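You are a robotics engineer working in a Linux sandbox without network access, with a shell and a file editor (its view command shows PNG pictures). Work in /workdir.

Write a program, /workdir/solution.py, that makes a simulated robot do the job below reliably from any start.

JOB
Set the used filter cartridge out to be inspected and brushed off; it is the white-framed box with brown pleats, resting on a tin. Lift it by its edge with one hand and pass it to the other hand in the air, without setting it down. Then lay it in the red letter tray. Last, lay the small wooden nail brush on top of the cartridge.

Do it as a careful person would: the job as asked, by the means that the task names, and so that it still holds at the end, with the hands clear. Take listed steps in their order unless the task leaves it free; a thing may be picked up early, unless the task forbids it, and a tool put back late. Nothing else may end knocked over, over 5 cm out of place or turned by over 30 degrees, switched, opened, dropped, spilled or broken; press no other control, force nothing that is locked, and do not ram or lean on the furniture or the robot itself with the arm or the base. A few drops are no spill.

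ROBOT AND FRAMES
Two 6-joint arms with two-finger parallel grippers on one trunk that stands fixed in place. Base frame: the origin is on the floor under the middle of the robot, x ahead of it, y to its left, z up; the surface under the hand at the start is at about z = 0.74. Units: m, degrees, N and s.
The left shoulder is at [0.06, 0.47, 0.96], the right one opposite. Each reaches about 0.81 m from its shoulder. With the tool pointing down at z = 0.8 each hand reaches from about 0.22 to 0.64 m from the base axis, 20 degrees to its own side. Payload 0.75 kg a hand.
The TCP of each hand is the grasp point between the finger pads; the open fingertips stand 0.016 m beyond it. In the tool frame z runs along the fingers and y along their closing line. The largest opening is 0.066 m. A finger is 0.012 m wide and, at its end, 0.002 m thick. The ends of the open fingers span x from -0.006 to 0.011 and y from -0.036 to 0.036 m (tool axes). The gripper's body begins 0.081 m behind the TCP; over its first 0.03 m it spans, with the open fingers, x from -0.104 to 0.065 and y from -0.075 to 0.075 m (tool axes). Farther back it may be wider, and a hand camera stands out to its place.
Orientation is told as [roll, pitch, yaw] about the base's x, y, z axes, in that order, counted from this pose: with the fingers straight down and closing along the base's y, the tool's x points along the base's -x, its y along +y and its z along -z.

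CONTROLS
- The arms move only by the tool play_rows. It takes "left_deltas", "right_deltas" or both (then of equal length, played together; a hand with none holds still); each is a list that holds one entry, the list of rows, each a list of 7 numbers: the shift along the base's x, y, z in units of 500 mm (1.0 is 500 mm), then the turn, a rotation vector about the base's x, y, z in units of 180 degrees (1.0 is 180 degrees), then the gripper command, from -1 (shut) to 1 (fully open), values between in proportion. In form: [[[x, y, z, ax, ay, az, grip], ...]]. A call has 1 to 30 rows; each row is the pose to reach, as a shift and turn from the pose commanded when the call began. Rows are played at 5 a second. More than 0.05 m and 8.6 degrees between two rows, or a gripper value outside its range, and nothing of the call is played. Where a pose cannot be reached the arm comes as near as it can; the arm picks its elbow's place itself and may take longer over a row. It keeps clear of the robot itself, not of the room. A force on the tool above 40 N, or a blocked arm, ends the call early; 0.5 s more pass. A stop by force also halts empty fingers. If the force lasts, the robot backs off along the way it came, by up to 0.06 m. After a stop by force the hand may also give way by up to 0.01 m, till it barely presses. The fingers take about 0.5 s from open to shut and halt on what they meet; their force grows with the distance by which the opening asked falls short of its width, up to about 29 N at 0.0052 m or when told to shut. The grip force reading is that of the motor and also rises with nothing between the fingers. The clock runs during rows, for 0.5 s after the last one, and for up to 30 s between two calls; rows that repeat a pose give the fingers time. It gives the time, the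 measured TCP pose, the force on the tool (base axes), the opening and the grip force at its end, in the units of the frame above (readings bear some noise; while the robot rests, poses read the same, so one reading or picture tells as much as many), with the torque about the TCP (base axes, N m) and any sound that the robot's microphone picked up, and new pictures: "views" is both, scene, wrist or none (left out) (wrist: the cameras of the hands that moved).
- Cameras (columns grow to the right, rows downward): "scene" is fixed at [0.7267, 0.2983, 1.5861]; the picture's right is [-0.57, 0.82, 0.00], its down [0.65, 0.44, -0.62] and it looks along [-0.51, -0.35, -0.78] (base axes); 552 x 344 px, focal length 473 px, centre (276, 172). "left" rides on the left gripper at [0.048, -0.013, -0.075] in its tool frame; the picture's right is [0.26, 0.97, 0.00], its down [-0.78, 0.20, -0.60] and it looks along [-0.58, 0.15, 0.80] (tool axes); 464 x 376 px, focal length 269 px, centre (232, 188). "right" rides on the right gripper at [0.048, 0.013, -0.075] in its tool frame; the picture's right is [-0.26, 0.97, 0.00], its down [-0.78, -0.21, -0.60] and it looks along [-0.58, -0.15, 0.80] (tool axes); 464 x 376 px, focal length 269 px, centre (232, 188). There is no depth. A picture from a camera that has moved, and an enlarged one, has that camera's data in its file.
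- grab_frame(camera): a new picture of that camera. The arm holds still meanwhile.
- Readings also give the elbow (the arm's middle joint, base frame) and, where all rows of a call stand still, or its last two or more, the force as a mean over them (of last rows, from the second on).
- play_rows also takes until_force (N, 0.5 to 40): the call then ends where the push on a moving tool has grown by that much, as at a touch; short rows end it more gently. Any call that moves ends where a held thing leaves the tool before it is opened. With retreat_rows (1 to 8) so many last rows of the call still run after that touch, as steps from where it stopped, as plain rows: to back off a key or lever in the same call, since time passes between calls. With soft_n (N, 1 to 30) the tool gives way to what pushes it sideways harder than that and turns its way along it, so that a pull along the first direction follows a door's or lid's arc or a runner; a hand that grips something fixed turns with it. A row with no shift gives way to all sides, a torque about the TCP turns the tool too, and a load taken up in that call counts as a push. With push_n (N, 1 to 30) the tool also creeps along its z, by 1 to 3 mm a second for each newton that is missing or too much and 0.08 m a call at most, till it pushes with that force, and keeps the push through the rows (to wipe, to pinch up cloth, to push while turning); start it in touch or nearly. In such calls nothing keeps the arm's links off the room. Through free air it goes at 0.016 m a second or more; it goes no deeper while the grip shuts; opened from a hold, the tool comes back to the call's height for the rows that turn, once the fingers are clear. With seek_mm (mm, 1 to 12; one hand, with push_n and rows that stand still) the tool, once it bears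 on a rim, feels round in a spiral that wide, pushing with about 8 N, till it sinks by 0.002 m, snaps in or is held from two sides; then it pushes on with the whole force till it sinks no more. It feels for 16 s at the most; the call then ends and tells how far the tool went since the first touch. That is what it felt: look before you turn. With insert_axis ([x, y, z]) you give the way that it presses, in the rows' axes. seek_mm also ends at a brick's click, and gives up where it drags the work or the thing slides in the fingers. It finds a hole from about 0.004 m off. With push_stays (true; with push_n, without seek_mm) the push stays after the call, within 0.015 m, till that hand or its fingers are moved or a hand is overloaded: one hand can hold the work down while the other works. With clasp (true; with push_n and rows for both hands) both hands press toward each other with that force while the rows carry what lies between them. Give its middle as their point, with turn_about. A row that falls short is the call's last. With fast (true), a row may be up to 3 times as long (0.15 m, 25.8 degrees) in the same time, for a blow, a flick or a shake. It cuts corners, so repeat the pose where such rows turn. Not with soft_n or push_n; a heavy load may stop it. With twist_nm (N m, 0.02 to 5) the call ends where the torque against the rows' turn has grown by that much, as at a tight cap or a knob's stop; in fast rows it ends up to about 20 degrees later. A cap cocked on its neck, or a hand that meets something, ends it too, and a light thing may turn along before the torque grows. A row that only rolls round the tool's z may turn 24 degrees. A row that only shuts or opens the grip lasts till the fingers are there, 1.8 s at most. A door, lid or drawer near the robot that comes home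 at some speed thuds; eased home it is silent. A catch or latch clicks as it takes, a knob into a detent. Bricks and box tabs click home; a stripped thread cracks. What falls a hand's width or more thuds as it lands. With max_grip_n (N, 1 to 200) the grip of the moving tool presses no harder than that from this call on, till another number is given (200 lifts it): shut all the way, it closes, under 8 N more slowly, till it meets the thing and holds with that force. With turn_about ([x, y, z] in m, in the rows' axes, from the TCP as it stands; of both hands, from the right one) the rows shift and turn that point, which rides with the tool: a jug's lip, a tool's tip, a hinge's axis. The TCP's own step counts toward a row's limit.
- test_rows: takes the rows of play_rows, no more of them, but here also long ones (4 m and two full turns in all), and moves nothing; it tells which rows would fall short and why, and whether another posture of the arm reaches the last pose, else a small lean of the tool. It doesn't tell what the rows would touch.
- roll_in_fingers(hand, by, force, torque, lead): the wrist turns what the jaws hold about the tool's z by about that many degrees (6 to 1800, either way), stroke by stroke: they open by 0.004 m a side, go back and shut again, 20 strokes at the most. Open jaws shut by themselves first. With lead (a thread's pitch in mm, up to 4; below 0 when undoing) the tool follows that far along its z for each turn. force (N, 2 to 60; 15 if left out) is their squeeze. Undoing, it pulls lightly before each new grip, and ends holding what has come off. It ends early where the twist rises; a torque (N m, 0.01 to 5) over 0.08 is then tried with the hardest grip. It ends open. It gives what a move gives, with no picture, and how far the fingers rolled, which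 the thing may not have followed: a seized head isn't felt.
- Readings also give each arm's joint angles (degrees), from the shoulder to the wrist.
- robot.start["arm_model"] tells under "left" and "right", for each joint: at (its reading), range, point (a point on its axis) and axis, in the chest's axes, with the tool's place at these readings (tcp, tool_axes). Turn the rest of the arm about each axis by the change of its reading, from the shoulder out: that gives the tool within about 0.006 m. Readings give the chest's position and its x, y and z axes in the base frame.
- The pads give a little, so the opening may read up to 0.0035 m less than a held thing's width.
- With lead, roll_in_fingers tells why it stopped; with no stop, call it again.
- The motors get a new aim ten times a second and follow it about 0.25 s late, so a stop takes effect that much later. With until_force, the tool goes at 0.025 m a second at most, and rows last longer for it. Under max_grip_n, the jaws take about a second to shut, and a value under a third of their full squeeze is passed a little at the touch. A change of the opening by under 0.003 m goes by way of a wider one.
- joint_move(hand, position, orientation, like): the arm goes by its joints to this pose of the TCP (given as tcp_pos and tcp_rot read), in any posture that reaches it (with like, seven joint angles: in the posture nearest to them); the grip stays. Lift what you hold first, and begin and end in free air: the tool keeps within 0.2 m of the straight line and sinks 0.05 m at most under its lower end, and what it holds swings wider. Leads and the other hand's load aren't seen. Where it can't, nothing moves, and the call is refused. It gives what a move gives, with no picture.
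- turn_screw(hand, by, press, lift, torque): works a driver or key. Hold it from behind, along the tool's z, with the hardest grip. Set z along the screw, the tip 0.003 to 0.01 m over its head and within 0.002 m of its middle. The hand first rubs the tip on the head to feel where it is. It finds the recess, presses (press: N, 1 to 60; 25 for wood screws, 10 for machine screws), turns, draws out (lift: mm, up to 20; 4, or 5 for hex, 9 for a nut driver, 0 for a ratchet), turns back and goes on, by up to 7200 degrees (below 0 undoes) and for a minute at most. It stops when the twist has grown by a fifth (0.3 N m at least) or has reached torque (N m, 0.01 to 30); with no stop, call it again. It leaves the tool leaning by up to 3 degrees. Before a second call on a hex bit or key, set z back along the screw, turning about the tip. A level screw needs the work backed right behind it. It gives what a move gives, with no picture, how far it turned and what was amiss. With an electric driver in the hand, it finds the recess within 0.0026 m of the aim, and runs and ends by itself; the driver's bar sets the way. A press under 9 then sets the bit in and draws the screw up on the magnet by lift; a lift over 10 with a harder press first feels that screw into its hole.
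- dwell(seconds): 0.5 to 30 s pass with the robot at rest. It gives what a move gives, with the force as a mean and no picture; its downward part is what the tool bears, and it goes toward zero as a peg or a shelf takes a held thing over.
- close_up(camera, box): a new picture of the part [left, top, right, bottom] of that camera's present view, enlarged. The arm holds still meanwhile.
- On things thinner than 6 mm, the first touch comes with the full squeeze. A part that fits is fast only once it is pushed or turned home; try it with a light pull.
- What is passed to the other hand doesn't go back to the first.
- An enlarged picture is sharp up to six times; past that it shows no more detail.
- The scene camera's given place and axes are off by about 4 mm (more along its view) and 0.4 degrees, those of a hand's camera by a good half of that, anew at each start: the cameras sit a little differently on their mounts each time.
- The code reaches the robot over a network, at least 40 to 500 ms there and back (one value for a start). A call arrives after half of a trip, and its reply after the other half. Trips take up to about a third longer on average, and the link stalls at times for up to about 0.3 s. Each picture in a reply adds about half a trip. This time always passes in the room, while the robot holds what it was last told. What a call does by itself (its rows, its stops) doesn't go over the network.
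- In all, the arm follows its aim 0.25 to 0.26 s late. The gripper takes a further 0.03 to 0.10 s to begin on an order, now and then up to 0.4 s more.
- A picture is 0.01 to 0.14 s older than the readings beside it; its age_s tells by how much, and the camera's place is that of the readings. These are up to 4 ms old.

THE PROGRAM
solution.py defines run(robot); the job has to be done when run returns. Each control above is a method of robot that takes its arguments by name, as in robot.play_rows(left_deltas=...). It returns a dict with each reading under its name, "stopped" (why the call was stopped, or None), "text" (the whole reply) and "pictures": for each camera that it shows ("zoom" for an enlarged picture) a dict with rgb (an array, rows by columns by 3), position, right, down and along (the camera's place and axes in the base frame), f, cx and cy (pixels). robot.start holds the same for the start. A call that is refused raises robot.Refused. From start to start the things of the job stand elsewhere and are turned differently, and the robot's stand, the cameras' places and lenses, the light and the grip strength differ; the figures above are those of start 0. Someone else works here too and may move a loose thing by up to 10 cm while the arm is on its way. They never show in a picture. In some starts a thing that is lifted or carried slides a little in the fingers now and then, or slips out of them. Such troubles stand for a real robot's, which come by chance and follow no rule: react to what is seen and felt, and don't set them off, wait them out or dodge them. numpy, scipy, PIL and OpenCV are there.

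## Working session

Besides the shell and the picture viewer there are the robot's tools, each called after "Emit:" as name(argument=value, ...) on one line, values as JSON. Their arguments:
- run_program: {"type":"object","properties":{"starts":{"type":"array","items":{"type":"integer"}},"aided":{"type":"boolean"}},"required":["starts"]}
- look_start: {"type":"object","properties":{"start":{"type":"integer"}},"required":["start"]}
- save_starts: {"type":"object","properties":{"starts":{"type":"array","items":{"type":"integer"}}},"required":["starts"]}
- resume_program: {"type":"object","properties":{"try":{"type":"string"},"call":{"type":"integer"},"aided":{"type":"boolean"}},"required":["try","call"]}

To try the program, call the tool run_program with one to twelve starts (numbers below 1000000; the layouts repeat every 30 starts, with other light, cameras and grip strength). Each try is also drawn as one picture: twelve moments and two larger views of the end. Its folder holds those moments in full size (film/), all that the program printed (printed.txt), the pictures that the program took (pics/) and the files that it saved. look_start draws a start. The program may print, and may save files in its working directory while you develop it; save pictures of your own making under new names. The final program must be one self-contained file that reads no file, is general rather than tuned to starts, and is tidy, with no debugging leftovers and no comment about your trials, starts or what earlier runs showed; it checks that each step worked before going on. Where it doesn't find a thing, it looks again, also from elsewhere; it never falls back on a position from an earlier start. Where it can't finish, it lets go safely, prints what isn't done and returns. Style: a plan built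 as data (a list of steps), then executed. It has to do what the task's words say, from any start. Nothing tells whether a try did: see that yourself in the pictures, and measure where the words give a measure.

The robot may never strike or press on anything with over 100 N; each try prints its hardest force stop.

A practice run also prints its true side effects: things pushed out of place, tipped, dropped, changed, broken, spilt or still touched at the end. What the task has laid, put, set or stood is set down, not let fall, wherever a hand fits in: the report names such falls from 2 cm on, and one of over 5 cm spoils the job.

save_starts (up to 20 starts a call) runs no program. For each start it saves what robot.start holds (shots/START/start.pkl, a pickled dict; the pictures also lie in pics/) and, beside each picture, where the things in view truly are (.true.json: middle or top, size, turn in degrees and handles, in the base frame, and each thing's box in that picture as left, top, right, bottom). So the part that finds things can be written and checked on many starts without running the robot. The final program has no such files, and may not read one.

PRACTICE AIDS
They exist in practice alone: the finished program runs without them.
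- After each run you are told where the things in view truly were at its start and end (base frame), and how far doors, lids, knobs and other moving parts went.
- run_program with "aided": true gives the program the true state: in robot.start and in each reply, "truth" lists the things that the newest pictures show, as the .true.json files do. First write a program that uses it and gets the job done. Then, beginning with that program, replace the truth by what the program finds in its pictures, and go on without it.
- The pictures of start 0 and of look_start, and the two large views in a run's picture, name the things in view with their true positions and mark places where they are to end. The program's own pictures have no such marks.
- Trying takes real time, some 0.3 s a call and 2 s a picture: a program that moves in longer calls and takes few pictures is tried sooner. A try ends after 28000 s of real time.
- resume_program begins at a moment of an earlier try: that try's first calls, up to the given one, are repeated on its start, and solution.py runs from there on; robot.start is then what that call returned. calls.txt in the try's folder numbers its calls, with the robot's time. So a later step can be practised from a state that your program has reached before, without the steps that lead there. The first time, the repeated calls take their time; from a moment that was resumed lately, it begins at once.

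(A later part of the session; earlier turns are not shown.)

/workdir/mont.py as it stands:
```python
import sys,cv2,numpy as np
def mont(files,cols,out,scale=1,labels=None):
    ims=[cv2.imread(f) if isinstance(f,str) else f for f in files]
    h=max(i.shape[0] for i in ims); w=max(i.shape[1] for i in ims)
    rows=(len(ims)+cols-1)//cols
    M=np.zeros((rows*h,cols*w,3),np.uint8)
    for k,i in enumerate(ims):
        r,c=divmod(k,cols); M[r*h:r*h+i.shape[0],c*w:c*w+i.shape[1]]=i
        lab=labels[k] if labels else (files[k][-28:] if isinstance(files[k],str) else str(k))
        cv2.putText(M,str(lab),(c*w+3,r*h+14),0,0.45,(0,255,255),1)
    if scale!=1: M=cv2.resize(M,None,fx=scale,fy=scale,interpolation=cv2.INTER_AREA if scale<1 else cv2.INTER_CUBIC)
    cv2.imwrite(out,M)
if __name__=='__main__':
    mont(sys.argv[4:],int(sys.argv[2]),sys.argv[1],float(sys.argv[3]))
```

View /workdir/v/a.png

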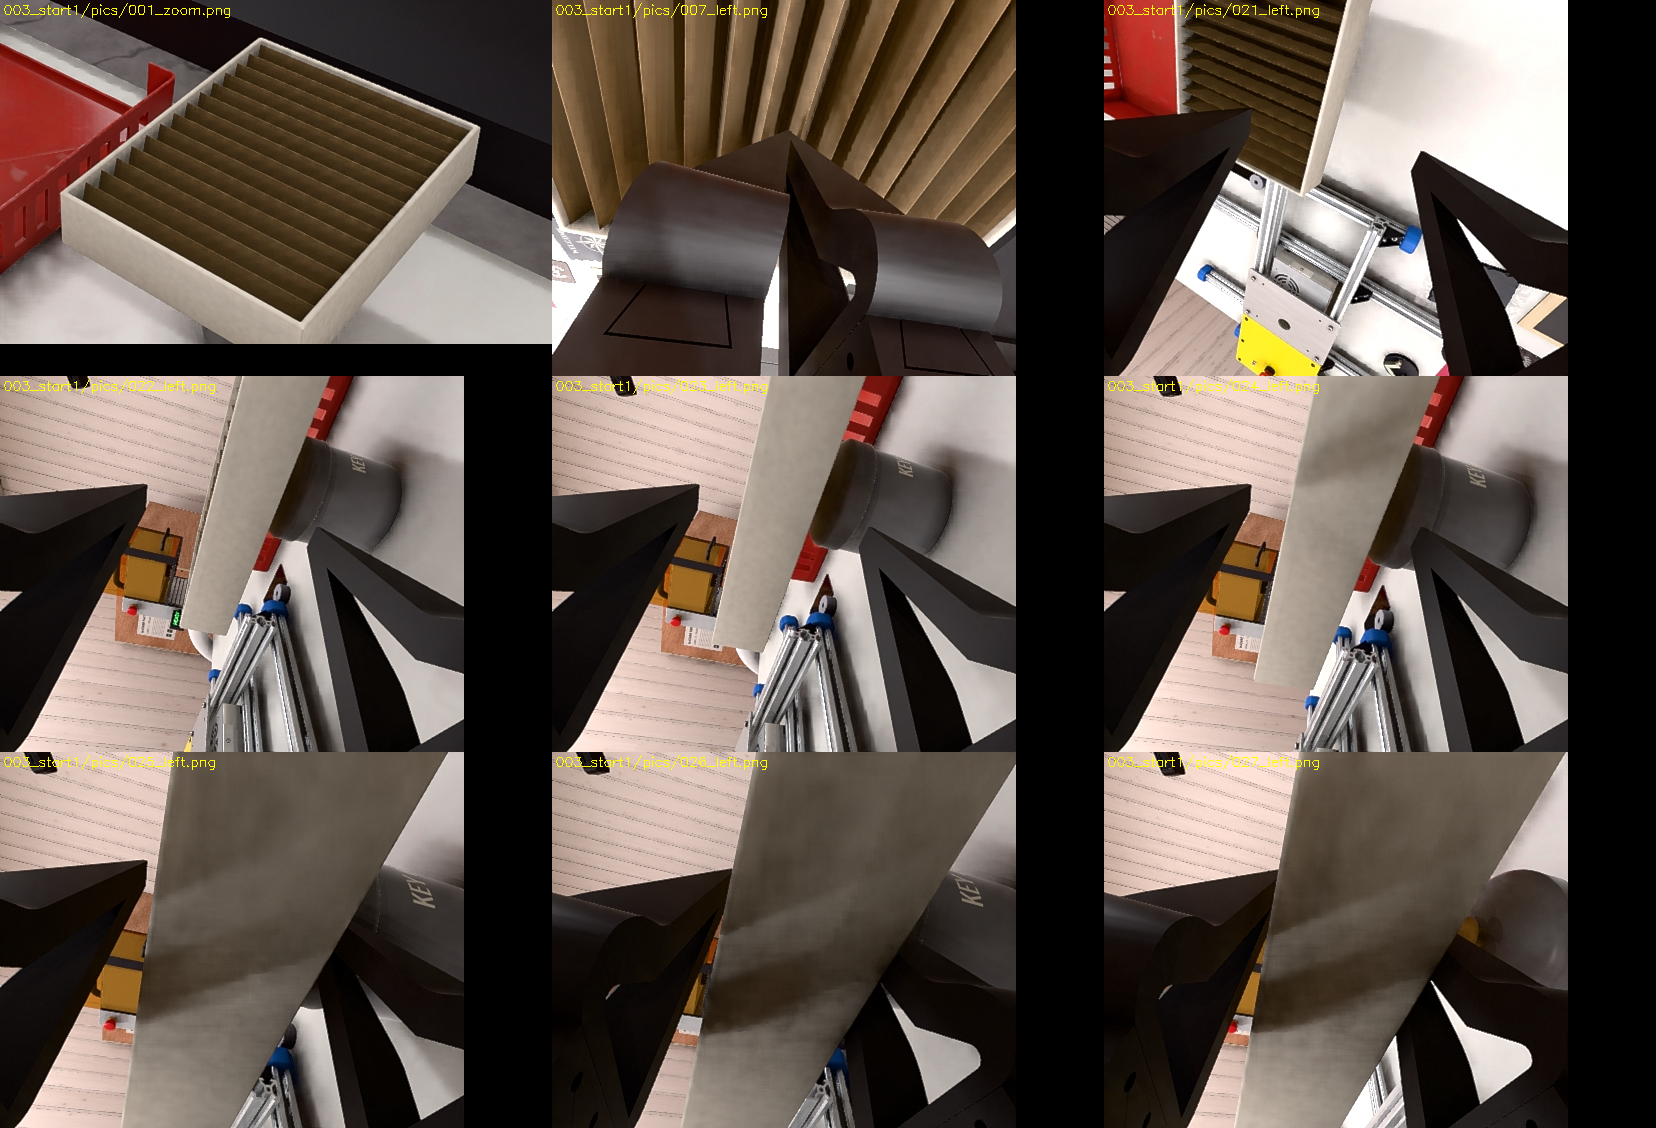

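```bash
cd /workdir; cat > dev/lib1.py <<'E'
import numpy as np, cv2, pickle
from scipy.spatial.transform import Rotation as Rot
np.set_printoptions(precision=4,suppress=True,linewidth=160)
R0=np.diag([-1.,1,-1])
def rpy2R(r): return Rot.from_euler('xyz',r,degrees=True).as_matrix()@R0
def R2rpy(R): return Rot.from_matrix(R@R0).as_euler('xyz',degrees=True)
def proj(P,p):
    d=np.array(p)-P['position']; return np.array([P['cx']+P['f']*d@P['right']/(d@P['along']),P['cy']+P['f']*d@P['down']/(d@P['along'])])
class Bot:
    def __init__(s,robot):
        s.r=robot; s.last=robot.start; s.grip={'left':1.,'right':1.}; s.log=[]
        s.cmd={h:s.pose(h) for h in s.grip}
        s.scene=robot.start['pictures'].get('scene') if 'pictures' in robot.start else None
    def pose(s,h): return np.array(s.last[h+'_tcp_pos']), rpy2R(s.last[h+'_tcp_rot'])
    def show(s,h,tag=''):
        l=s.last
        print(tag,h[0],'t',l['time'],'p',l[h+'_tcp_pos'],'r',l[h+'_tcp_rot'],'F',l[h+'_contact_force'],'o',l[h+'_opening'],'g',l[h+'_grip_force'],l['stopped'] or '')
    def path(s,h,wps,step=0.03,astep=7,hold=1,**kw):
        p0,Rc=s.cmd[h]; rows=[]; pa,Ra,ga=p0,Rc,s.grip[h]
        for wp in wps:
            p,R=np.asarray(wp[0],float),wp[1]; g=wp[2] if len(wp)>2 else ga
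            w=Rot.from_matrix(R@Ra.T).as_rotvec()
            n=int(max(1,np.ceil(np.linalg.norm(p-pa)/step),np.ceil(np.degrees(np.linalg.norm(w))/astep)))
            for k in range(1,n+1):
                rows.append((pa+(p-pa)*k/n,Rot.from_rotvec(w*k/n).as_matrix()@Ra,ga+(g-ga)*k/n))
            pa,Ra,ga=p,R,g
        rows+=[rows[-1]]*hold
        while rows:
            ch,rows=rows[:30],rows[30:]
            p0,Rc=s.cmd[h]
            rr=[[*((p-p0)/0.5),*(Rot.from_matrix(R@Rc.T).as_rotvec()/np.pi),g] for p,R,g in ch]
            s.last=s.r.play_rows(**{h+'_deltas':[[[float(x) for x in r] for r in rr]]},**(kw if not rows else {}))
            s.cmd[h]=ch[-1][:2]; s.grip[h]=ch[-1][2]
            if s.last['stopped']:
                s.cmd[h]=s.pose(h); print('STOP',s.last['stopped']); break
        s.log.append({k:v for k,v in s.last.items() if k!='pictures'})
        return s.last
    def go(s,h,p,R,**kw): return s.path(h,[(p,R)],**kw)
    def comp(s,h,p,R):
        pm,Rm=s.pose(h); pc,Rc=s.cmd[h]
        return np.asarray(p)+pc-pm, Rc@Rm.T@R
    def goc(s,h,p,R,**kw): return s.path(h,[s.comp(h,p,R)],**kw)
    def setgrip(s,h,g,hold=3,**kw):
        s.grip[h]=g; return s.path(h,[s.cmd[h]],hold=hold,**kw)
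    def zoom(s,p,half):
        u=proj(s.scene,p); r=half*s.scene['f']/((np.array(p)-s.scene['position'])@s.scene['along'])
        box=[int(max(0,u[0]-r)),int(max(0,u[1]-r)),int(min(552,u[0]+r)),int(min(344,u[1]+r))]
        return s.r.close_up(camera='scene',box=box)['pictures']['zoom']
def truth(d,name):
    for t in d['truth']:
        if t['name']==name: return t
def tr(d,name='used filter cassette'):
    t=truth(d,name)
    print('   truth',name[:6],t and (t['centre'],t['yaw'],t['tilt'],t['foot_top_z']))
    return t
E
cat > dev/e2.py <<'E'
def run(robot):
    b=Bot(robot)
    c=np.array(truth(robot.start,'used filter cassette')['centre'])
    sc=b.scene
    # finger profile
    p=np.array([0.42,-0.1,1.0]); v=p-sc['position']; v/=np.linalg.norm(v)
    x=v; y=np.cross([0,0,-1.],x); y/=np.linalg.norm(y); z=np.cross(x,y)
    R=np.c_[x,y,z]; print(R2rpy(R))
    b.go('left',[0.35,0.4,1.05],rpy2R([-30,0,0]),views='wrist'); b.show('left')
    b.go('right',p,R); b.show('right'); b.zoom(p-0.06*z,0.12)
    R=np.c_[y,-x,z]
    b.go('right',p,R); b.show('right'); b.zoom(p-0.06*z,0.12)
    b.go('right',[0.36,-0.25,1.05],rpy2R([30,0,0]),views='wrist'); b.show('right')
    RL=rpy2R([-90,0,0]); RR=rpy2R([90,0,0])
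    b.go('left',c+[-0.05,0.2,0.16],rpy2R([-50,0,0]),views='wrist'); b.show('left')
    b.go('left',c+[-0.05,0.17,0.10],rpy2R([-70,0,0]),views='wrist'); b.show('left')
    b.go('left',c+[-0.03,0.17,0.06],RL,views='wrist'); b.show('left')
    b.goc('left',c+[0,0.13,0.0],RL,views='wrist'); b.show('left')
    b.goc('left',c+[0,0.06,0.0],RL,step=0.01,views='wrist'); b.show('left')
    b.setgrip('left',-1,views='wrist'); b.show('left'); tr(b.last)
    b.goc('left',c+[0,0.06,0.06],RL,step=0.01); b.show('left')
    H=np.array([0.38,0.0,0.95])
    b.goc('left',H+[0,0.06,0],RL,step=0.02,views='both'); b.show('left'); h=np.array(tr(b.last)['centre'])
    b.zoom(h,0.17)
    b.go('right',h+[-0.05,-0.2,0.16],rpy2R([50,0,0]),views='wrist'); b.show('right')
    b.go('right',h+[-0.05,-0.17,0.10],rpy2R([70,0,0]),views='wrist'); b.show('right')
    b.go('right',h+[-0.03,-0.17,0.06],RR,views='wrist'); b.show('right')
    b.goc('right',h+[0,-0.13,0.0],RR,views='wrist'); b.show('right');tr(b.last)
    b.goc('right',h+[0,-0.065,0.0],RR,step=0.01,views='wrist'); b.show('right');tr(b.last)
    b.setgrip('right',-1,views='both'); b.show('right'); b.show('left'); tr(b.last)
    b.setgrip('left',1,views='both'); b.show('right'); b.show('left'); tr(b.last)
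    b.goc('left',H+[0,0.2,0],RL,step=0.02,views='both'); b.show('left'); tr(b.last)
    b.go('left',[0.35,0.4,1.1],rpy2R([-40,0,0]),views='both'); b.show('left'); b.show('right'); tr(b.last)
    pickle.dump(b.log,open('log.pkl','wb'))
E
cat dev/lib1.py dev/e2.py > solution.py
```

```text
(no output)
```

Emit:
run_program(starts=[25], aided=true)

```text
start 25: the program ran to its end; ended at 49 s after 24 calls; force stops 0; side effects: filter pad used is still touched; picture: runs/004_start25/film.png
truly, at the start (base frame, m): used filter cassette middle [0.42, 0.15, 0.87], turned -90.0 degrees; offcut tray top [0.46, -0.15, 0.744], turned -90.0 degrees; nail brush middle [0.351, -0.36, 0.757], turned 3.0 degrees; letter tray middle [0.46, -0.15, 0.772], turned -90.0 degrees; amber laser shield middle [0.822, -0.275, 1.06], slid to 0.165 (shut 0.0, open 0.165)
truly, at the end (base frame, m): used filter cassette middle [0.382, 0.001, 0.928], turned -90.0 degrees; offcut tray top [0.46, -0.15, 0.744], turned -90.0 degrees; nail brush middle [0.351, -0.36, 0.757], turned 3.0 degrees; letter tray middle [0.46, -0.15, 0.772], turned -90.0 degrees; lid middle [0.421, 0.145, 0.828], turned -90.0 degrees; key ring tin middle [0.421, 0.145, 0.78], turned -90.0 degrees; grey spacer middle [0.588, 0.084, 0.748], turned -90.0 degrees; metal card middle [0.619, 0.041, 0.743], turned -90.0 degrees; grey spacer middle [0.647, 0.084, 0.748], turned -90.0 degrees
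truly, parts that move: amber laser shield slides from 0 (shut) to 165 (open) mm: 165 at the start, 165 to 165 on the way, 165 at the end
 o 0.0661 g 0.1 
 r t 13.3 p [0.359, -0.2512, 1.0467] r [29.8, 0.6, -0.5] F [-6.5, -1.0, -6.8] o 0.0661 g 0.0 
 l t 15.0 p [0.3689, 0.353, 1.0388] r [-50.4, -0.2, 0.6] F [1.8, 2.4, 5.7] o 0.0658 g 0.0 
 l t 16.8 p [0.3704, 0.3218, 0.9771] r [-70.4, 0.0, 0.7] F [2.3, 0.6, 5.8] o 0.0658 g 0.0 
 l t 18.4 p [0.3863, 0.3207, 0.936] r [-90.7, 1.0, 0.6] F [-9.7, -3.0, 6.4] o 0.0658 g 0.0 
 l t 20.1 p [0.4188, 0.2818, 0.87] r [-90.4, 0.0, 0.0] F [-9.5, 0.6, 7.2] o 0.0658 g 0.0 
 l t 22.8 p [0.4199, 0.2103, 0.8692] r [-89.9, -0.3, -0.1] F [-10.0, 3.1, 6.9] o 0.0658 g 0.1 
 l t 24.6 p [0.4215, 0.2093, 0.8716] r [-90.3, -0.4, 0.0] F [-6.7, 1.2, 8.1] o 0.0408 g 32.3 
   truth used f ([0.421, 0.148, 0.87], -90.0, 6, [0.842, 0.899])
 l t 26.9 p [0.4209, 0.2096, 0.9132] r [-89.3, 1.6, -0.3] F [11.2, -1.7, -13.0] o 0.0399 g 29.7 
 l t 29.5 p [0.3811, 0.0626, 0.9414] r [-88.1, 0.8, 0.1] F [-1.5, 3.9, -11.9] o 0.0402 g 29.9 
   truth used f ([0.381, 0.0, 0.934], -90.0, 2, [0.91, 0.957])
 r t 31.6 p [0.3348, -0.2003, 1.0905] r [49.7, 1.1, -0.7] F [12.6, 3.3, 4.1] o 0.0661 g 0.0 
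 r t 33.3 p [0.3314, -0.1705, 1.0405] r [70.3, -0.2, -0.9] F [0.9, -0.5, 6.0] o 0.0661 g 0.0 
 r t 35.0 p [0.3503, -0.1692, 0.9985] r [90.0, 0.2, -0.9] F [1.2, 2.4, 6.4] o 0.0661 g 0.1 
 r t 36.7 p [0.3785, -0.1318, 0.9323] r [89.8, 0.6, 0.0] F [-8.6, -5.3, 5.9] o 0.0661 g 0.1 
   truth used f ([0.382, -0.001, 0.937], -90.0, 1, [0.914, 0.96])
 r t 39.1 p [0.3822, -0.0653, 0.9338] r [90.3, -0.2, 0.2] F [-8.8, -7.3, 4.7] o 0.0661 g 0.1 
   truth used f ([0.382, -0.001, 0.938], -90.0, 1, [0.915, 0.96])
 r t 41.1 p [0.3828, -0.065, 0.9339] r [90.4, -0.1, 0.1] F [-7.3, -7.2, 6.0] o 0.0404 g 32.8 
 l t 41.1 p [0.3823, 0.0617, 0.9448] r [-88.3, 0.4, 0.1] F [3.4, 0.6, -9.7] o 0.0397 g 28.2 
   truth used f ([0.383, -0.001, 0.934], -90.0, 4, [0.906, 0.962])
 r t 43.0 p [0.3832, -0.0648, 0.9318] r [90.0, 0.1, 0.0] F [-3.6, -3.7, 2.4] o 0.0395 g 30.2 
 l t 43.0 p [0.3824, 0.0612, 0.946] r [-88.5, 0.3, 0.1] F [-0.7, -0.5, -7.5] o 0.0656 g 0.1 
   truth used f ([0.384, 0.0, 0.929], -90.0, 3, [0.902, 0.955])
 l t 45.6 p [0.3809, 0.1967, 0.9592] r [-90.8, -0.4, 0.0] F [10.3, -3.9, -7.7] o 0.0656 g 0.2 
   truth used f ([0.382, 0.001, 0.929], -90.0, 3, [0.901, 0.956])
 l t 48.6 p [0.3531, 0.4012, 1.1009] r [-41.4, 1.4, 0.6] F [0.6, -2.5, -8.8] o 0.0656 g 0.0 
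 r t 48.6 p [0.3823, -0.064, 0.9311] r [89.9, 0.1, 0.2] F [-4.2, -3.8, 2.0] o 0.0396 g 31.2 
   truth used f ([0.382, 0.001, 0.928], -90.0, 3, [0.901, 0.956])
```

```bash
cd /workdir; P=runs/004_start25/pics; ls $P | grep png | tr '\n' ' '; ls runs/004_start25; python3 mont.py v/a.png 2 1.4 $P/*zoom.png $P/023_scene.png;  python3 mont.py v/b.png 4 0.85 $P/00[1-9]_left.png $P/005_right.png $P/01[4-9]_right.png $P/024_right.png
```

```text
000_left.png 000_right.png 000_scene.png 001_left.png 004_zoom.png 006_zoom.png 007_right.png 009_left.png 010_left.png 011_left.png 012_left.png 014_left.png 015_left.png 018_left.png 018_scene.png 019_zoom.png 020_right.png 021_right.png 022_right.png 024_right.png 025_right.png 026_right.png 026_scene.png 027_left.png 027_scene.png 028_left.png 028_scene.png 029_left.png 029_scene.png calls.txt
film
film.png
log.pkl
pics
printed.txt
solution.py[ WARN:0@0.028] global loadsave.cpp:275 findDecoder imread_('runs/004_start25/pics/023_scene.png'): can't open/read file: check file path/integrity
Traceback (most recent call last):
  File "/workdir/mont.py", line 14, in <module>
    mont(sys.argv[4:],int(sys.argv[2]),sys.argv[1],float(sys.argv[3]))
    ~~~~^^^^^^^^^^^^^^^^^^^^^^^^^^^^^^^^^^^^^^^^^^^^^^^^^^^^^^^^^^^^^^
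  File "/workdir/mont.py", line 4, in mont
    h=max(i.shape[0] for i in ims); w=max(i.shape[1] for i in ims)
  File "/workdir/mont.py", line 4, in <genexpr>
    h=max(i.shape[0] for i in ims); w=max(i.shape[1] for i in ims)
          ^^^^^^^
AttributeError: 'NoneType' object has no attribute 'shape'
[ WARN:0@0.023] global loadsave.cpp:275 findDecoder imread_('runs/004_start25/pics/005_right.png'): can't open/read file: check file path/integrity
[ WARN:0@0.023] global loadsave.cpp:275 findDecoder imread_('runs/004_start25/pics/01[4-9]_right.png'): can't open/read file: check file path/integrity
Traceback (most recent call last):
  File "/workdir/mont.py", line 14, in <module>
    mont(sys.argv[4:],int(sys.argv[2]),sys.argv[1],float(sys.argv[3]))
    ~~~~^^^^^^^^^^^^^^^^^^^^^^^^^^^^^^^^^^^^^^^^^^^^^^^^^^^^^^^^^^^^^^
  File "/workdir/mont.py", line 4, in mont
    h=max(i.shape[0] for i in ims); w=max(i.shape[1] for i in ims)
  File "/workdir/mont.py", line 4, in <genexpr>
    h=max(i.shape[0] for i in ims); w=max(i.shape[1] for i in ims)
          ^^^^^^^
AttributeError: 'NoneType' object has no attribute 'shape'
```

View /workdir/v/a.png

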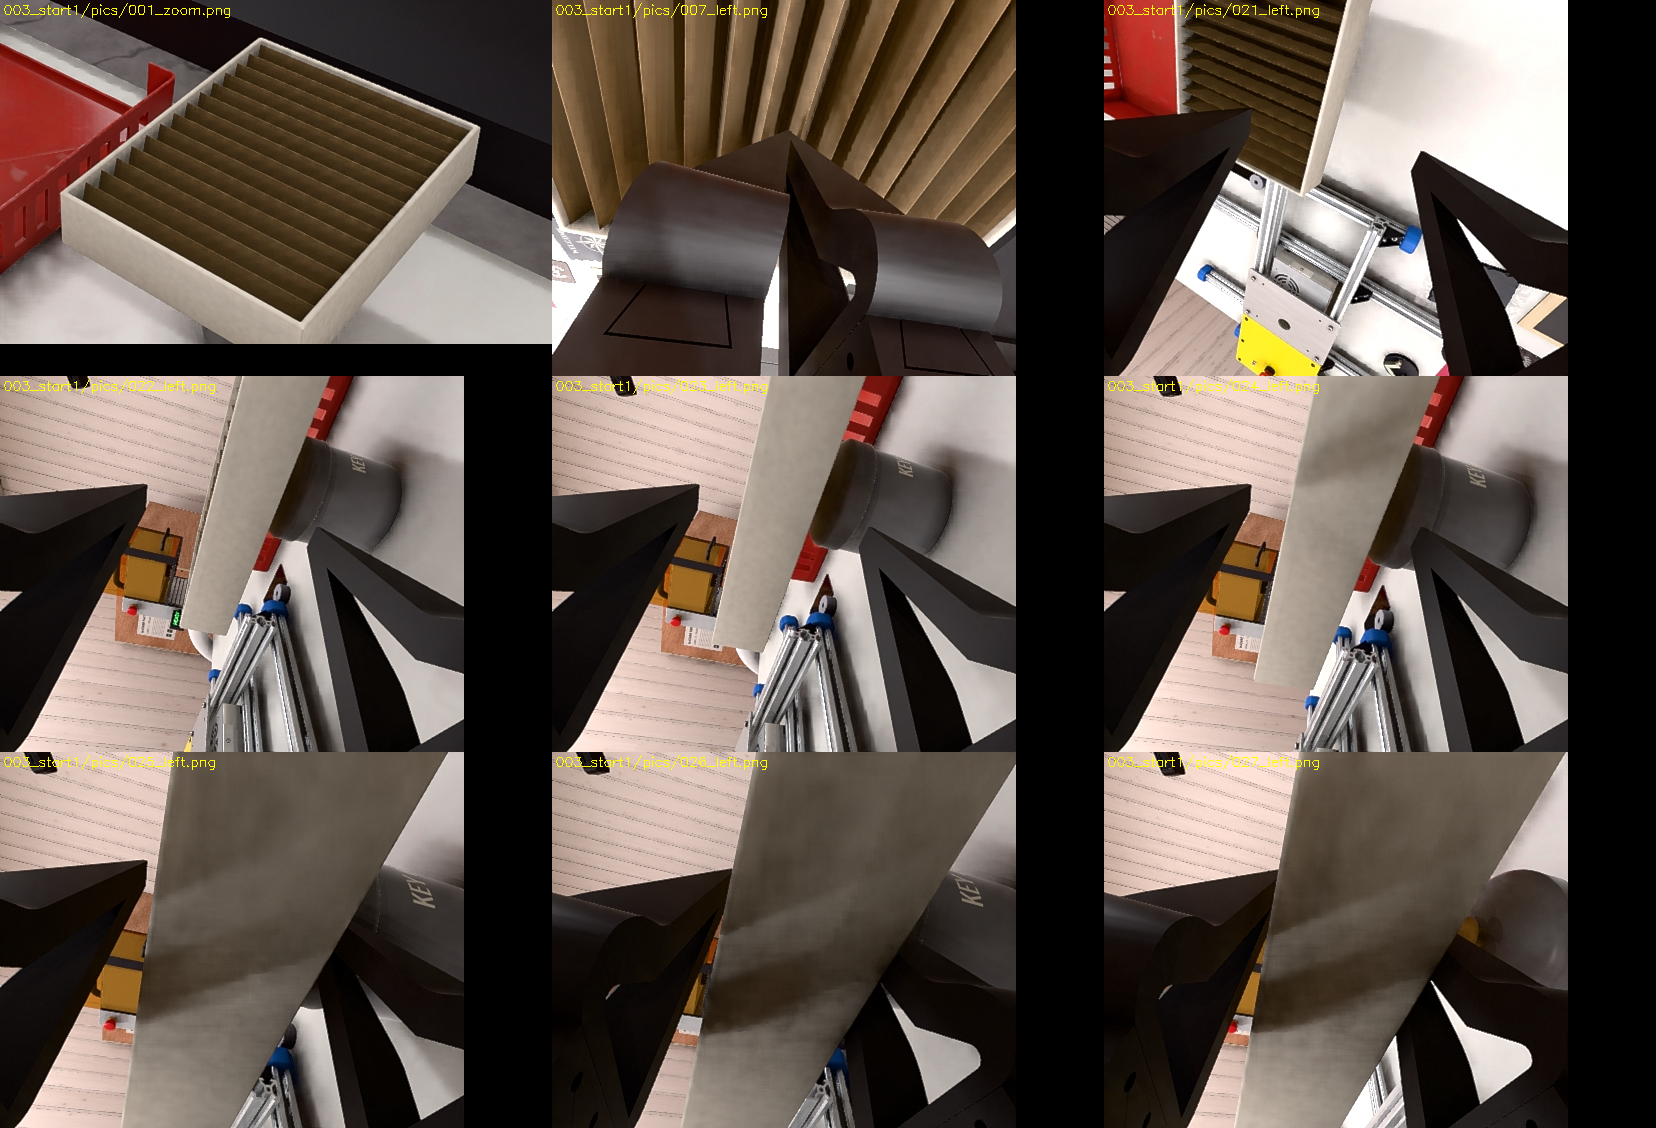

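```bash
cd /workdir; P=runs/004_start25/pics; python3 - <<'E'
import cv2,numpy as np
from mont import mont
P='runs/004_start25/pics/'
g=lambda f:(255*(cv2.imread(P+f)/255.)**0.55).astype(np.uint8)
mont([g('004_zoom.png'),g('006_zoom.png'),P+'019_zoom.png',P+'026_scene.png'],2,'v/a.png',1.2)
E
python3 mont.py v/b.png 4 0.75 $P/00[1-9]_left.png $P/01[012]_left.png $P/007_right.png $P/02[0-6]_right.png
```

```text
(no output)
```

View /workdir/v/a.png

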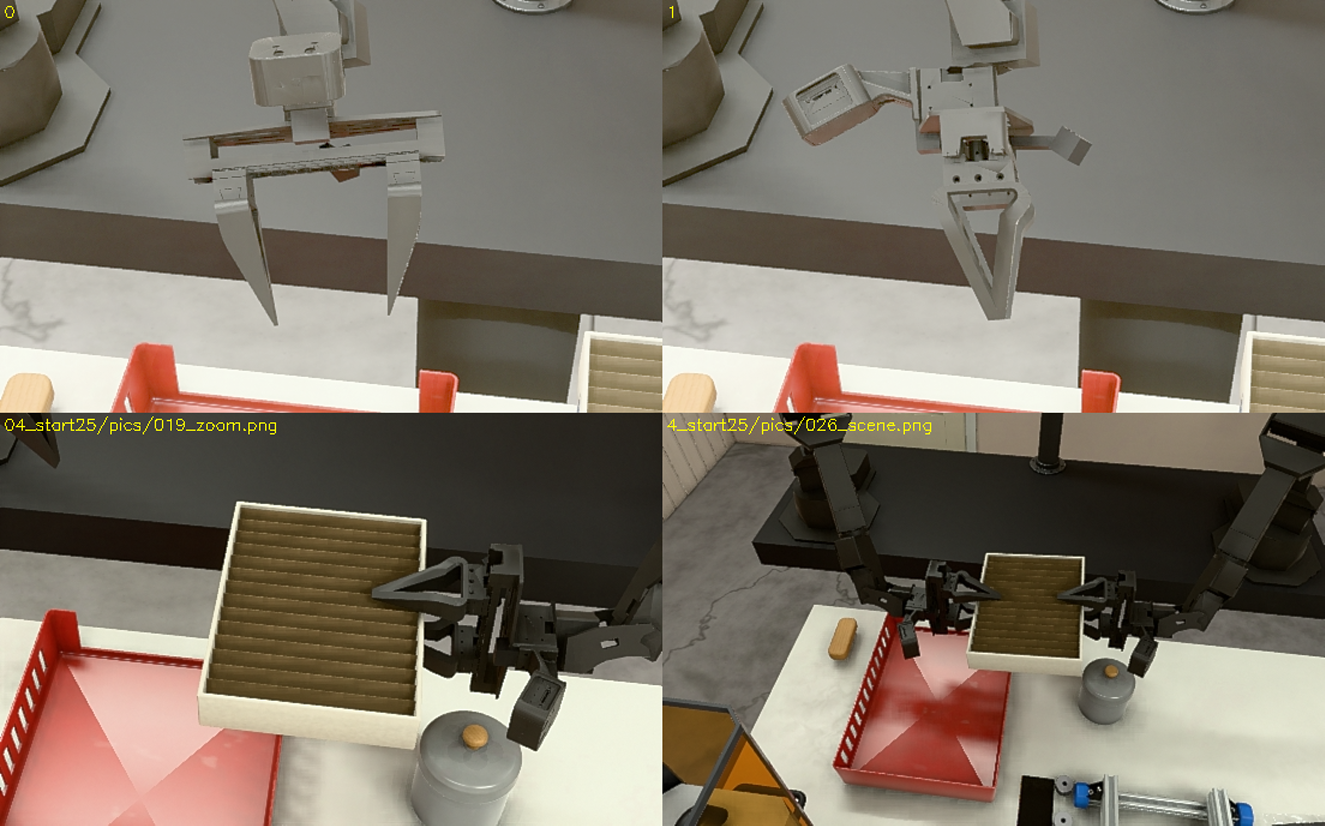

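View /workdir/v/b.png

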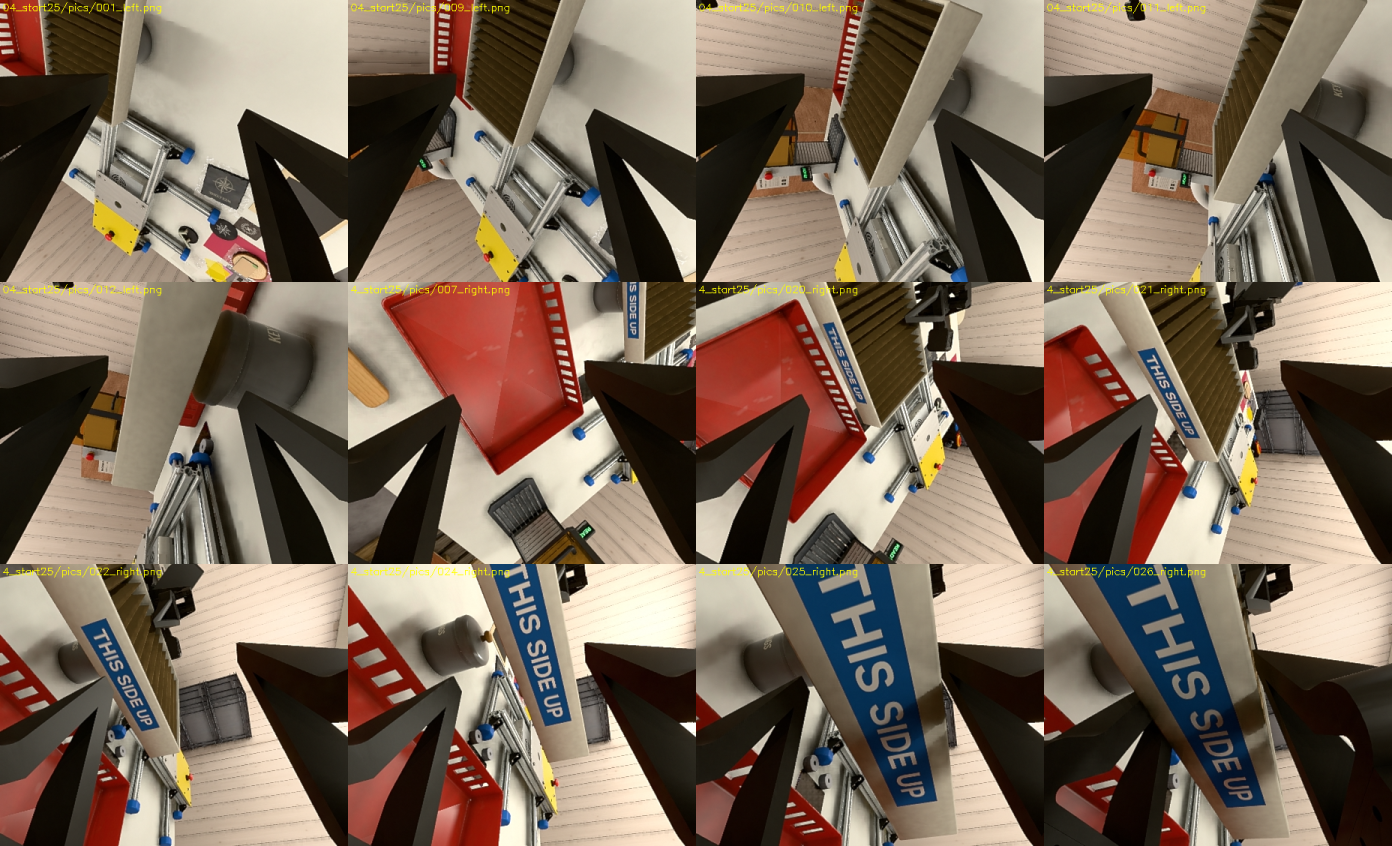

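```bash
cd /workdir; cat > data.py <<'E'
import json,pickle,numpy as np,cv2
from scipy.spatial.transform import Rotation as Rot
np.set_printoptions(precision=4,suppress=True,linewidth=170)
def load(s):
    d=pickle.load(open(f'shots/{s}/start.pkl','rb')); T={}
    for c in ['scene','left','right']:
        for t in json.load(open(f'shots/{s}/pics/000_{c}.true.json'))['things']: T[t['name']]=t
    return d,T
def pic(path):
    P={k:(np.array(v) if isinstance(v,list) else v) for k,v in json.load(open(path.replace('.png','.json'))).items()}
    P['rgb']=cv2.imread(path)[...,::-1].copy(); return P
def proj(P,p):
    d=np.asarray(p)-P['position']; z=d@P['along']
    return np.stack([P['cx']+P['f']*(d@P['right'])/z,P['cy']+P['f']*(d@P['down'])/z],-1)
def Rz(a): return Rot.from_euler('z',a,degrees=True).as_matrix()
E
ls runs/004_start25/pics/*.json | tr '\n' ' '| sed 's#runs/004_start25/pics/##g'; python3 - <<'E'
from data import *
def stats(P,c,yaw,sx,sy,z):
    pts=np.array([[-1,-1,0],[1,-1,0],[1,1,0],[-1,1,0]])*[sx,sy,0]@Rz(yaw).T+[c[0],c[1],z]
    m=np.zeros(P['rgb'].shape[:2],np.uint8); cv2.fillPoly(m,[proj(P,pts).round().astype(np.int32)],1)
    hsv=cv2.cvtColor(cv2.GaussianBlur(P['rgb'],(0,0),0.8).astype(np.float32)/255,cv2.COLOR_RGB2HSV)[m>0]
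    if len(hsv)==0: return ''
    hsv[:,0]=(hsv[:,0]+180)%360-180
    q=np.percentile(hsv,[10,50,90],axis=0)
    return 'H%3d %3d %3d S%.2f %.2f %.2f V%.2f %.2f %.2f'%tuple(q.T.ravel())
print()
for s in range(0,40,2):
    d,T=load(s); P=d['pictures']['scene']
    c=T['used filter cassette'];b=T['nail brush'];t=T['letter tray']
    print(s,stats(P,c['centre'],c['yaw'],.07,.09,.885),'|',stats(P,b['centre'],b['yaw'],.035,.008,.774),'|',stats(P,t['centre'],t['yaw'],.08,.12,.744))
E
```

```text
000_left.json 000_right.json 000_scene.json 001_left.json 004_zoom.json 006_zoom.json 007_right.json 009_left.json 010_left.json 011_left.json 012_left.json 014_left.json 015_left.json 018_left.json 018_scene.json 019_zoom.json 020_right.json 021_right.json 022_right.json 024_right.json 025_right.json 026_right.json 026_scene.json 027_left.json 027_scene.json 028_left.json 028_scene.json 029_left.json 029_scene.json 
0 H 33  37  38 S0.59 0.67 0.80 V0.14 0.21 0.24 | H 31  32  32 S0.50 0.51 0.53 V0.57 0.65 0.66 | H -2   0   1 S0.37 0.45 0.61 V0.59 0.65 0.70
2 H 35  36  38 S0.26 0.39 0.41 V0.27 0.30 0.34 | H 32  33  34 S0.44 0.45 0.47 V0.72 0.78 0.79 | H  0   0   1 S0.55 0.62 0.70 V0.66 0.70 0.72
4 H 34  36  37 S0.72 0.81 0.97 V0.14 0.20 0.24 | H 30  31  31 S0.52 0.54 0.54 V0.87 0.89 0.92 | H  4   5   5 S0.64 0.70 0.76 V0.71 0.75 0.78
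6 H 34  35  36 S0.39 0.76 0.81 V0.25 0.27 0.38 | H 30  30  31 S0.56 0.57 0.59 V0.89 0.92 0.94 | H  5   6   7 S0.59 0.67 0.73 V0.76 0.81 0.84
8 H 34  37  38 S0.44 0.77 0.90 V0.16 0.19 0.24 | H 31  32  32 S0.52 0.55 0.56 V0.72 0.75 0.76 | H  5  29  35 S0.12 0.15 0.77 V0.08 0.20 0.54
10 H 35  35  36 S0.61 0.65 0.69 V0.30 0.33 0.35 | H 31  31  32 S0.56 0.57 0.58 V0.76 0.81 0.82 | H  6   6   7 S0.60 0.72 0.80 V0.67 0.72 0.76
12 H 40  41  43 S0.38 0.41 0.44 V0.27 0.29 0.32 | H 34  36  37 S0.39 0.39 0.41 V0.76 0.78 0.80 | H-13  -2   0 S0.23 0.48 0.63 V0.65 0.69 0.84
14 H 35  36  37 S0.64 0.69 0.73 V0.25 0.29 0.32 | H 30  31  32 S0.49 0.52 0.54 V0.87 0.91 0.93 | H  5   6   8 S0.31 0.50 0.64 V0.73 0.82 0.93
16 H 33  35  35 S0.35 0.72 0.78 V0.20 0.22 0.29 | H 30  30  31 S0.54 0.55 0.57 V0.71 0.73 0.75 | H  1   2   4 S0.55 0.67 0.77 V0.60 0.65 0.67
18 H 33  34  34 S0.61 0.64 0.67 V0.28 0.31 0.33 | H 28  29  30 S0.51 0.53 0.53 V0.64 0.67 0.69 | H  2   3   4 S0.44 0.67 0.79 V0.64 0.67 0.73
20 H 32  34  35 S0.62 0.67 0.86 V0.17 0.28 0.32 | H 30  30  31 S0.55 0.56 0.57 V0.82 0.84 0.85 | H  4   5   5 S0.40 0.59 0.73 V0.73 0.77 0.87
22 H 33  35  37 S0.64 0.71 0.84 V0.20 0.29 0.33 | H 23  31  31 S0.56 0.61 0.87 V0.40 0.64 0.80 | H  6   7   8 S0.35 0.55 0.74 V0.69 0.79 0.94
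24 H 36  37  39 S0.19 0.52 0.55 V0.27 0.29 0.44 | H 32  33  34 S0.43 0.45 0.46 V0.78 0.79 0.81 | H  2   3   4 S0.59 0.66 0.76 V0.63 0.67 0.70
26 H 32  37  39 S0.74 0.80 0.97 V0.12 0.20 0.24 | H 32  32  33 S0.55 0.56 0.58 V0.83 0.87 0.90 | H  6   6   7 S0.70 0.74 0.79 V0.69 0.72 0.75
28 H 34  36  37 S0.71 0.77 0.92 V0.18 0.25 0.29 | H 33  34  35 S0.48 0.49 0.50 V0.99 1.00 1.00 | H  5   7  36 S0.26 0.45 0.73 V0.27 0.88 1.00
30 H 35  36  37 S0.67 0.71 0.77 V0.21 0.24 0.26 | H 30  30  31 S0.50 0.51 0.52 V0.76 0.78 0.79 | H  3   3   4 S0.71 0.75 0.80 V0.66 0.67 0.71
32 H 32  35  37 S0.51 0.62 0.94 V0.12 0.23 0.32 | H 31  32  32 S0.48 0.51 0.52 V0.82 0.84 0.85 | H  3   3   4 S0.61 0.70 0.74 V0.71 0.74 0.76
34 H 34  37  38 S0.75 0.80 0.95 V0.16 0.24 0.27 | H 31  31  32 S0.56 0.57 0.58 V0.85 0.86 0.87 | H  7   8   9 S0.53 0.69 0.78 V0.71 0.75 0.80
36 H 32  33  34 S0.62 0.66 0.70 V0.26 0.29 0.32 | H 28  29  30 S0.46 0.54 0.55 V0.71 0.77 0.79 | H  3   4   4 S0.39 0.53 0.66 V0.67 0.74 0.83
38 H 34  35  36 S0.55 0.59 0.63 V0.42 0.46 0.51 | H 18  39  49 S0.11 0.23 0.36 V0.79 0.89 0.99 | H  4   4   5 S0.50 0.65 0.72 V0.99 1.00 1.00
```

```bash
cd /workdir; python3 - <<'E'
import cv2,numpy as np
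a=cv2.imread('runs/003_start1/pics/001_zoom.png')
b=cv2.imread('runs/004_start25/pics/004_zoom.png'); b=(255*(b/255.)**0.5).astype(np.uint8)
c=cv2.imread('runs/004_start25/pics/019_zoom.png')
A=cv2.resize(a[20:250,50:330],None,fx=2.5,fy=2.5,interpolation=cv2.INTER_CUBIC)
B=cv2.resize(b[80:290,140:385],None,fx=2.75,fy=2.75,interpolation=cv2.INTER_CUBIC)
from mont import mont
mont([A,B],2,'v/a.png')
import json
print(open('runs/004_start25/pics/004_zoom.json').read())
E
head -5 runs/004_start25/printed.txt
```

```text
{"position": [0.947, 0.0079, 1.5423], "right": [-0.138, 0.9904, 0.0], "down": [0.7378, 0.1028, -0.6671], "along": [-0.6607, -0.0921, -0.745], "f": 1084.4, "cx": 330.0, "cy": 313.9, "age_s": 0.081}
[  0.     -45.2317  11.571 ]
 l t 3.3 p [0.3501, 0.4016, 1.0608] r [-30.6, -0.4, 0.7] F [-0.4, -1.6, 2.8] o 0.0658 g 0.1 
 r t 5.8 p [0.4208, -0.1019, 1.003] r [0.4, -45.6, 11.5] F [1.4, 1.8, 6.3] o 0.0661 g 0.1 
 r t 9.7 p [0.4184, -0.1019, 1.0013] r [45.2, -1.0, -79.2] F [-4.2, -9.6, -1.5] o 0.0661 g 0.1 
 r t 13.3 p [0.359, -0.2512, 1.0467] r [29.8, 0.6, -0.5] F [-6.5, -1.0, -6.8] o 0.0661 g 0.0 
```

View /workdir/v/a.png

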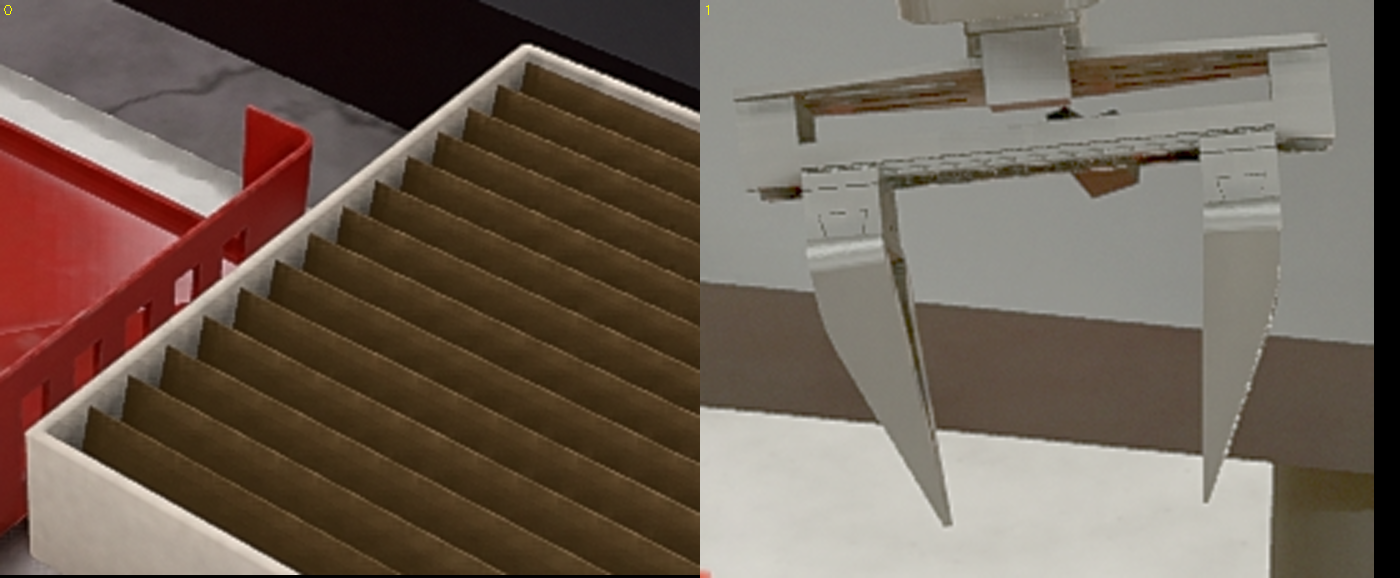

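```bash
cd /workdir; cat > ov.py <<'E'
from data import *
from scipy.optimize import least_squares
P=pic('runs/003_start1/pics/001_zoom.png')
def box(a,b,z): return np.array([[-a,-b,z],[a,-b,z],[a,b,z],[-a,b,z]])
im=cv2.resize(P['rgb'][...,::-1],None,fx=5,fy=5,interpolation=cv2.INTER_CUBIC)
c=np.array([.37,.15,.87])
pts=np.r_[box(.11,.085,.02),box(.11,.085,-.02)]+c
print(proj(P,pts))
out=[]
for u in proj(P,pts[[0,1,2,3,5,7]]):
    x,y=(u*5).astype(int); pad=cv2.copyMakeBorder(im,200,200,200,200,0)
    t=pad[y:y+400,x:x+400].copy(); cv2.circle(t,(200,200),2,(0,0,255),-1); out.append(t)
from mont import mont
mont(out,3,'v/a.png')
E
python3 ov.py
```

```text
[[261.9377  27.379 ]
 [ 58.4359 180.5413]
 [302.8714 319.2596]
 [483.9775 119.15  ]
 [258.5507  72.7911]
 [ 59.8741 231.1899]
 [296.8721 373.3553]
 [474.5534 167.8819]]
```

View /workdir/v/a.png

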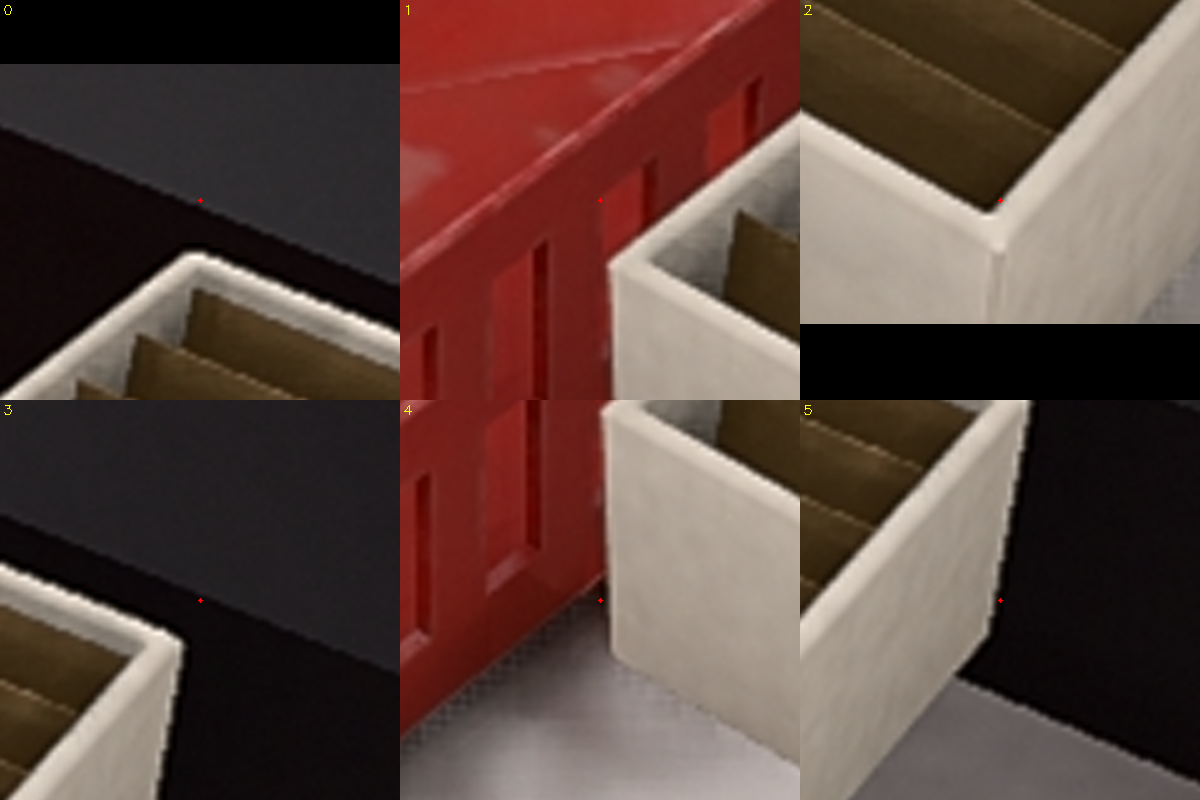

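```bash
cd /workdir; cat > ov.py <<'E'
from data import *
from scipy.optimize import least_squares
P=pic('runs/003_start1/pics/001_zoom.png')
def box(a,b,z): return np.array([[-a,-b,z],[a,-b,z],[a,b,z],[-a,b,z]])
c=np.array([.37,.15,.87])
X=np.r_[box(.11,.085,.02),box(.11,.085,-.02)][[0,1,2,3,5,7]]
U=np.array([(260.5,37.8),(60.2,192.9),(302.7,329.3),(480.8,127.8),(62.1,241.4),(472.4,174.5)])
T=lambda x,X: X@Rot.from_rotvec(x[3:6]).as_matrix().T+c+x[:3]
r=least_squares(lambda x:(proj(P,T(x,X))-U).ravel(),np.zeros(6)); print(r.x,r.fun); x=r.x
for u,f in [((300.9,322.3),lambda a:[a[0],a[1],.02]),((67,193.1),lambda a:[a[0],a[1],.02]),((260.5,45.2),lambda a:[a[0],-.081,a[1]]),((249.3,54.6),lambda a:[a[0],-.081,a[1]]),((85.8,182.7),lambda a:[a[0],-.081,a[1]])]:
    print(least_squares(lambda a:proj(P,T(x,np.array(f(a))))-u,[0,0]).x)
E
python3 ov.py
```

```text
[-0.0031 -0.0015 -0.0106  0.0063  0.0049  0.0038] [ 0.1719 -0.6834  0.1297 -0.3803 -0.1058 -0.2431  0.0416 -0.4586  0.1106  0.8853 -0.326   0.8722]
[0.1066 0.0819]
[ 0.1078 -0.0815]
[-0.1039  0.0177]
[-0.0893  0.0172]
[0.0911 0.0173]
```

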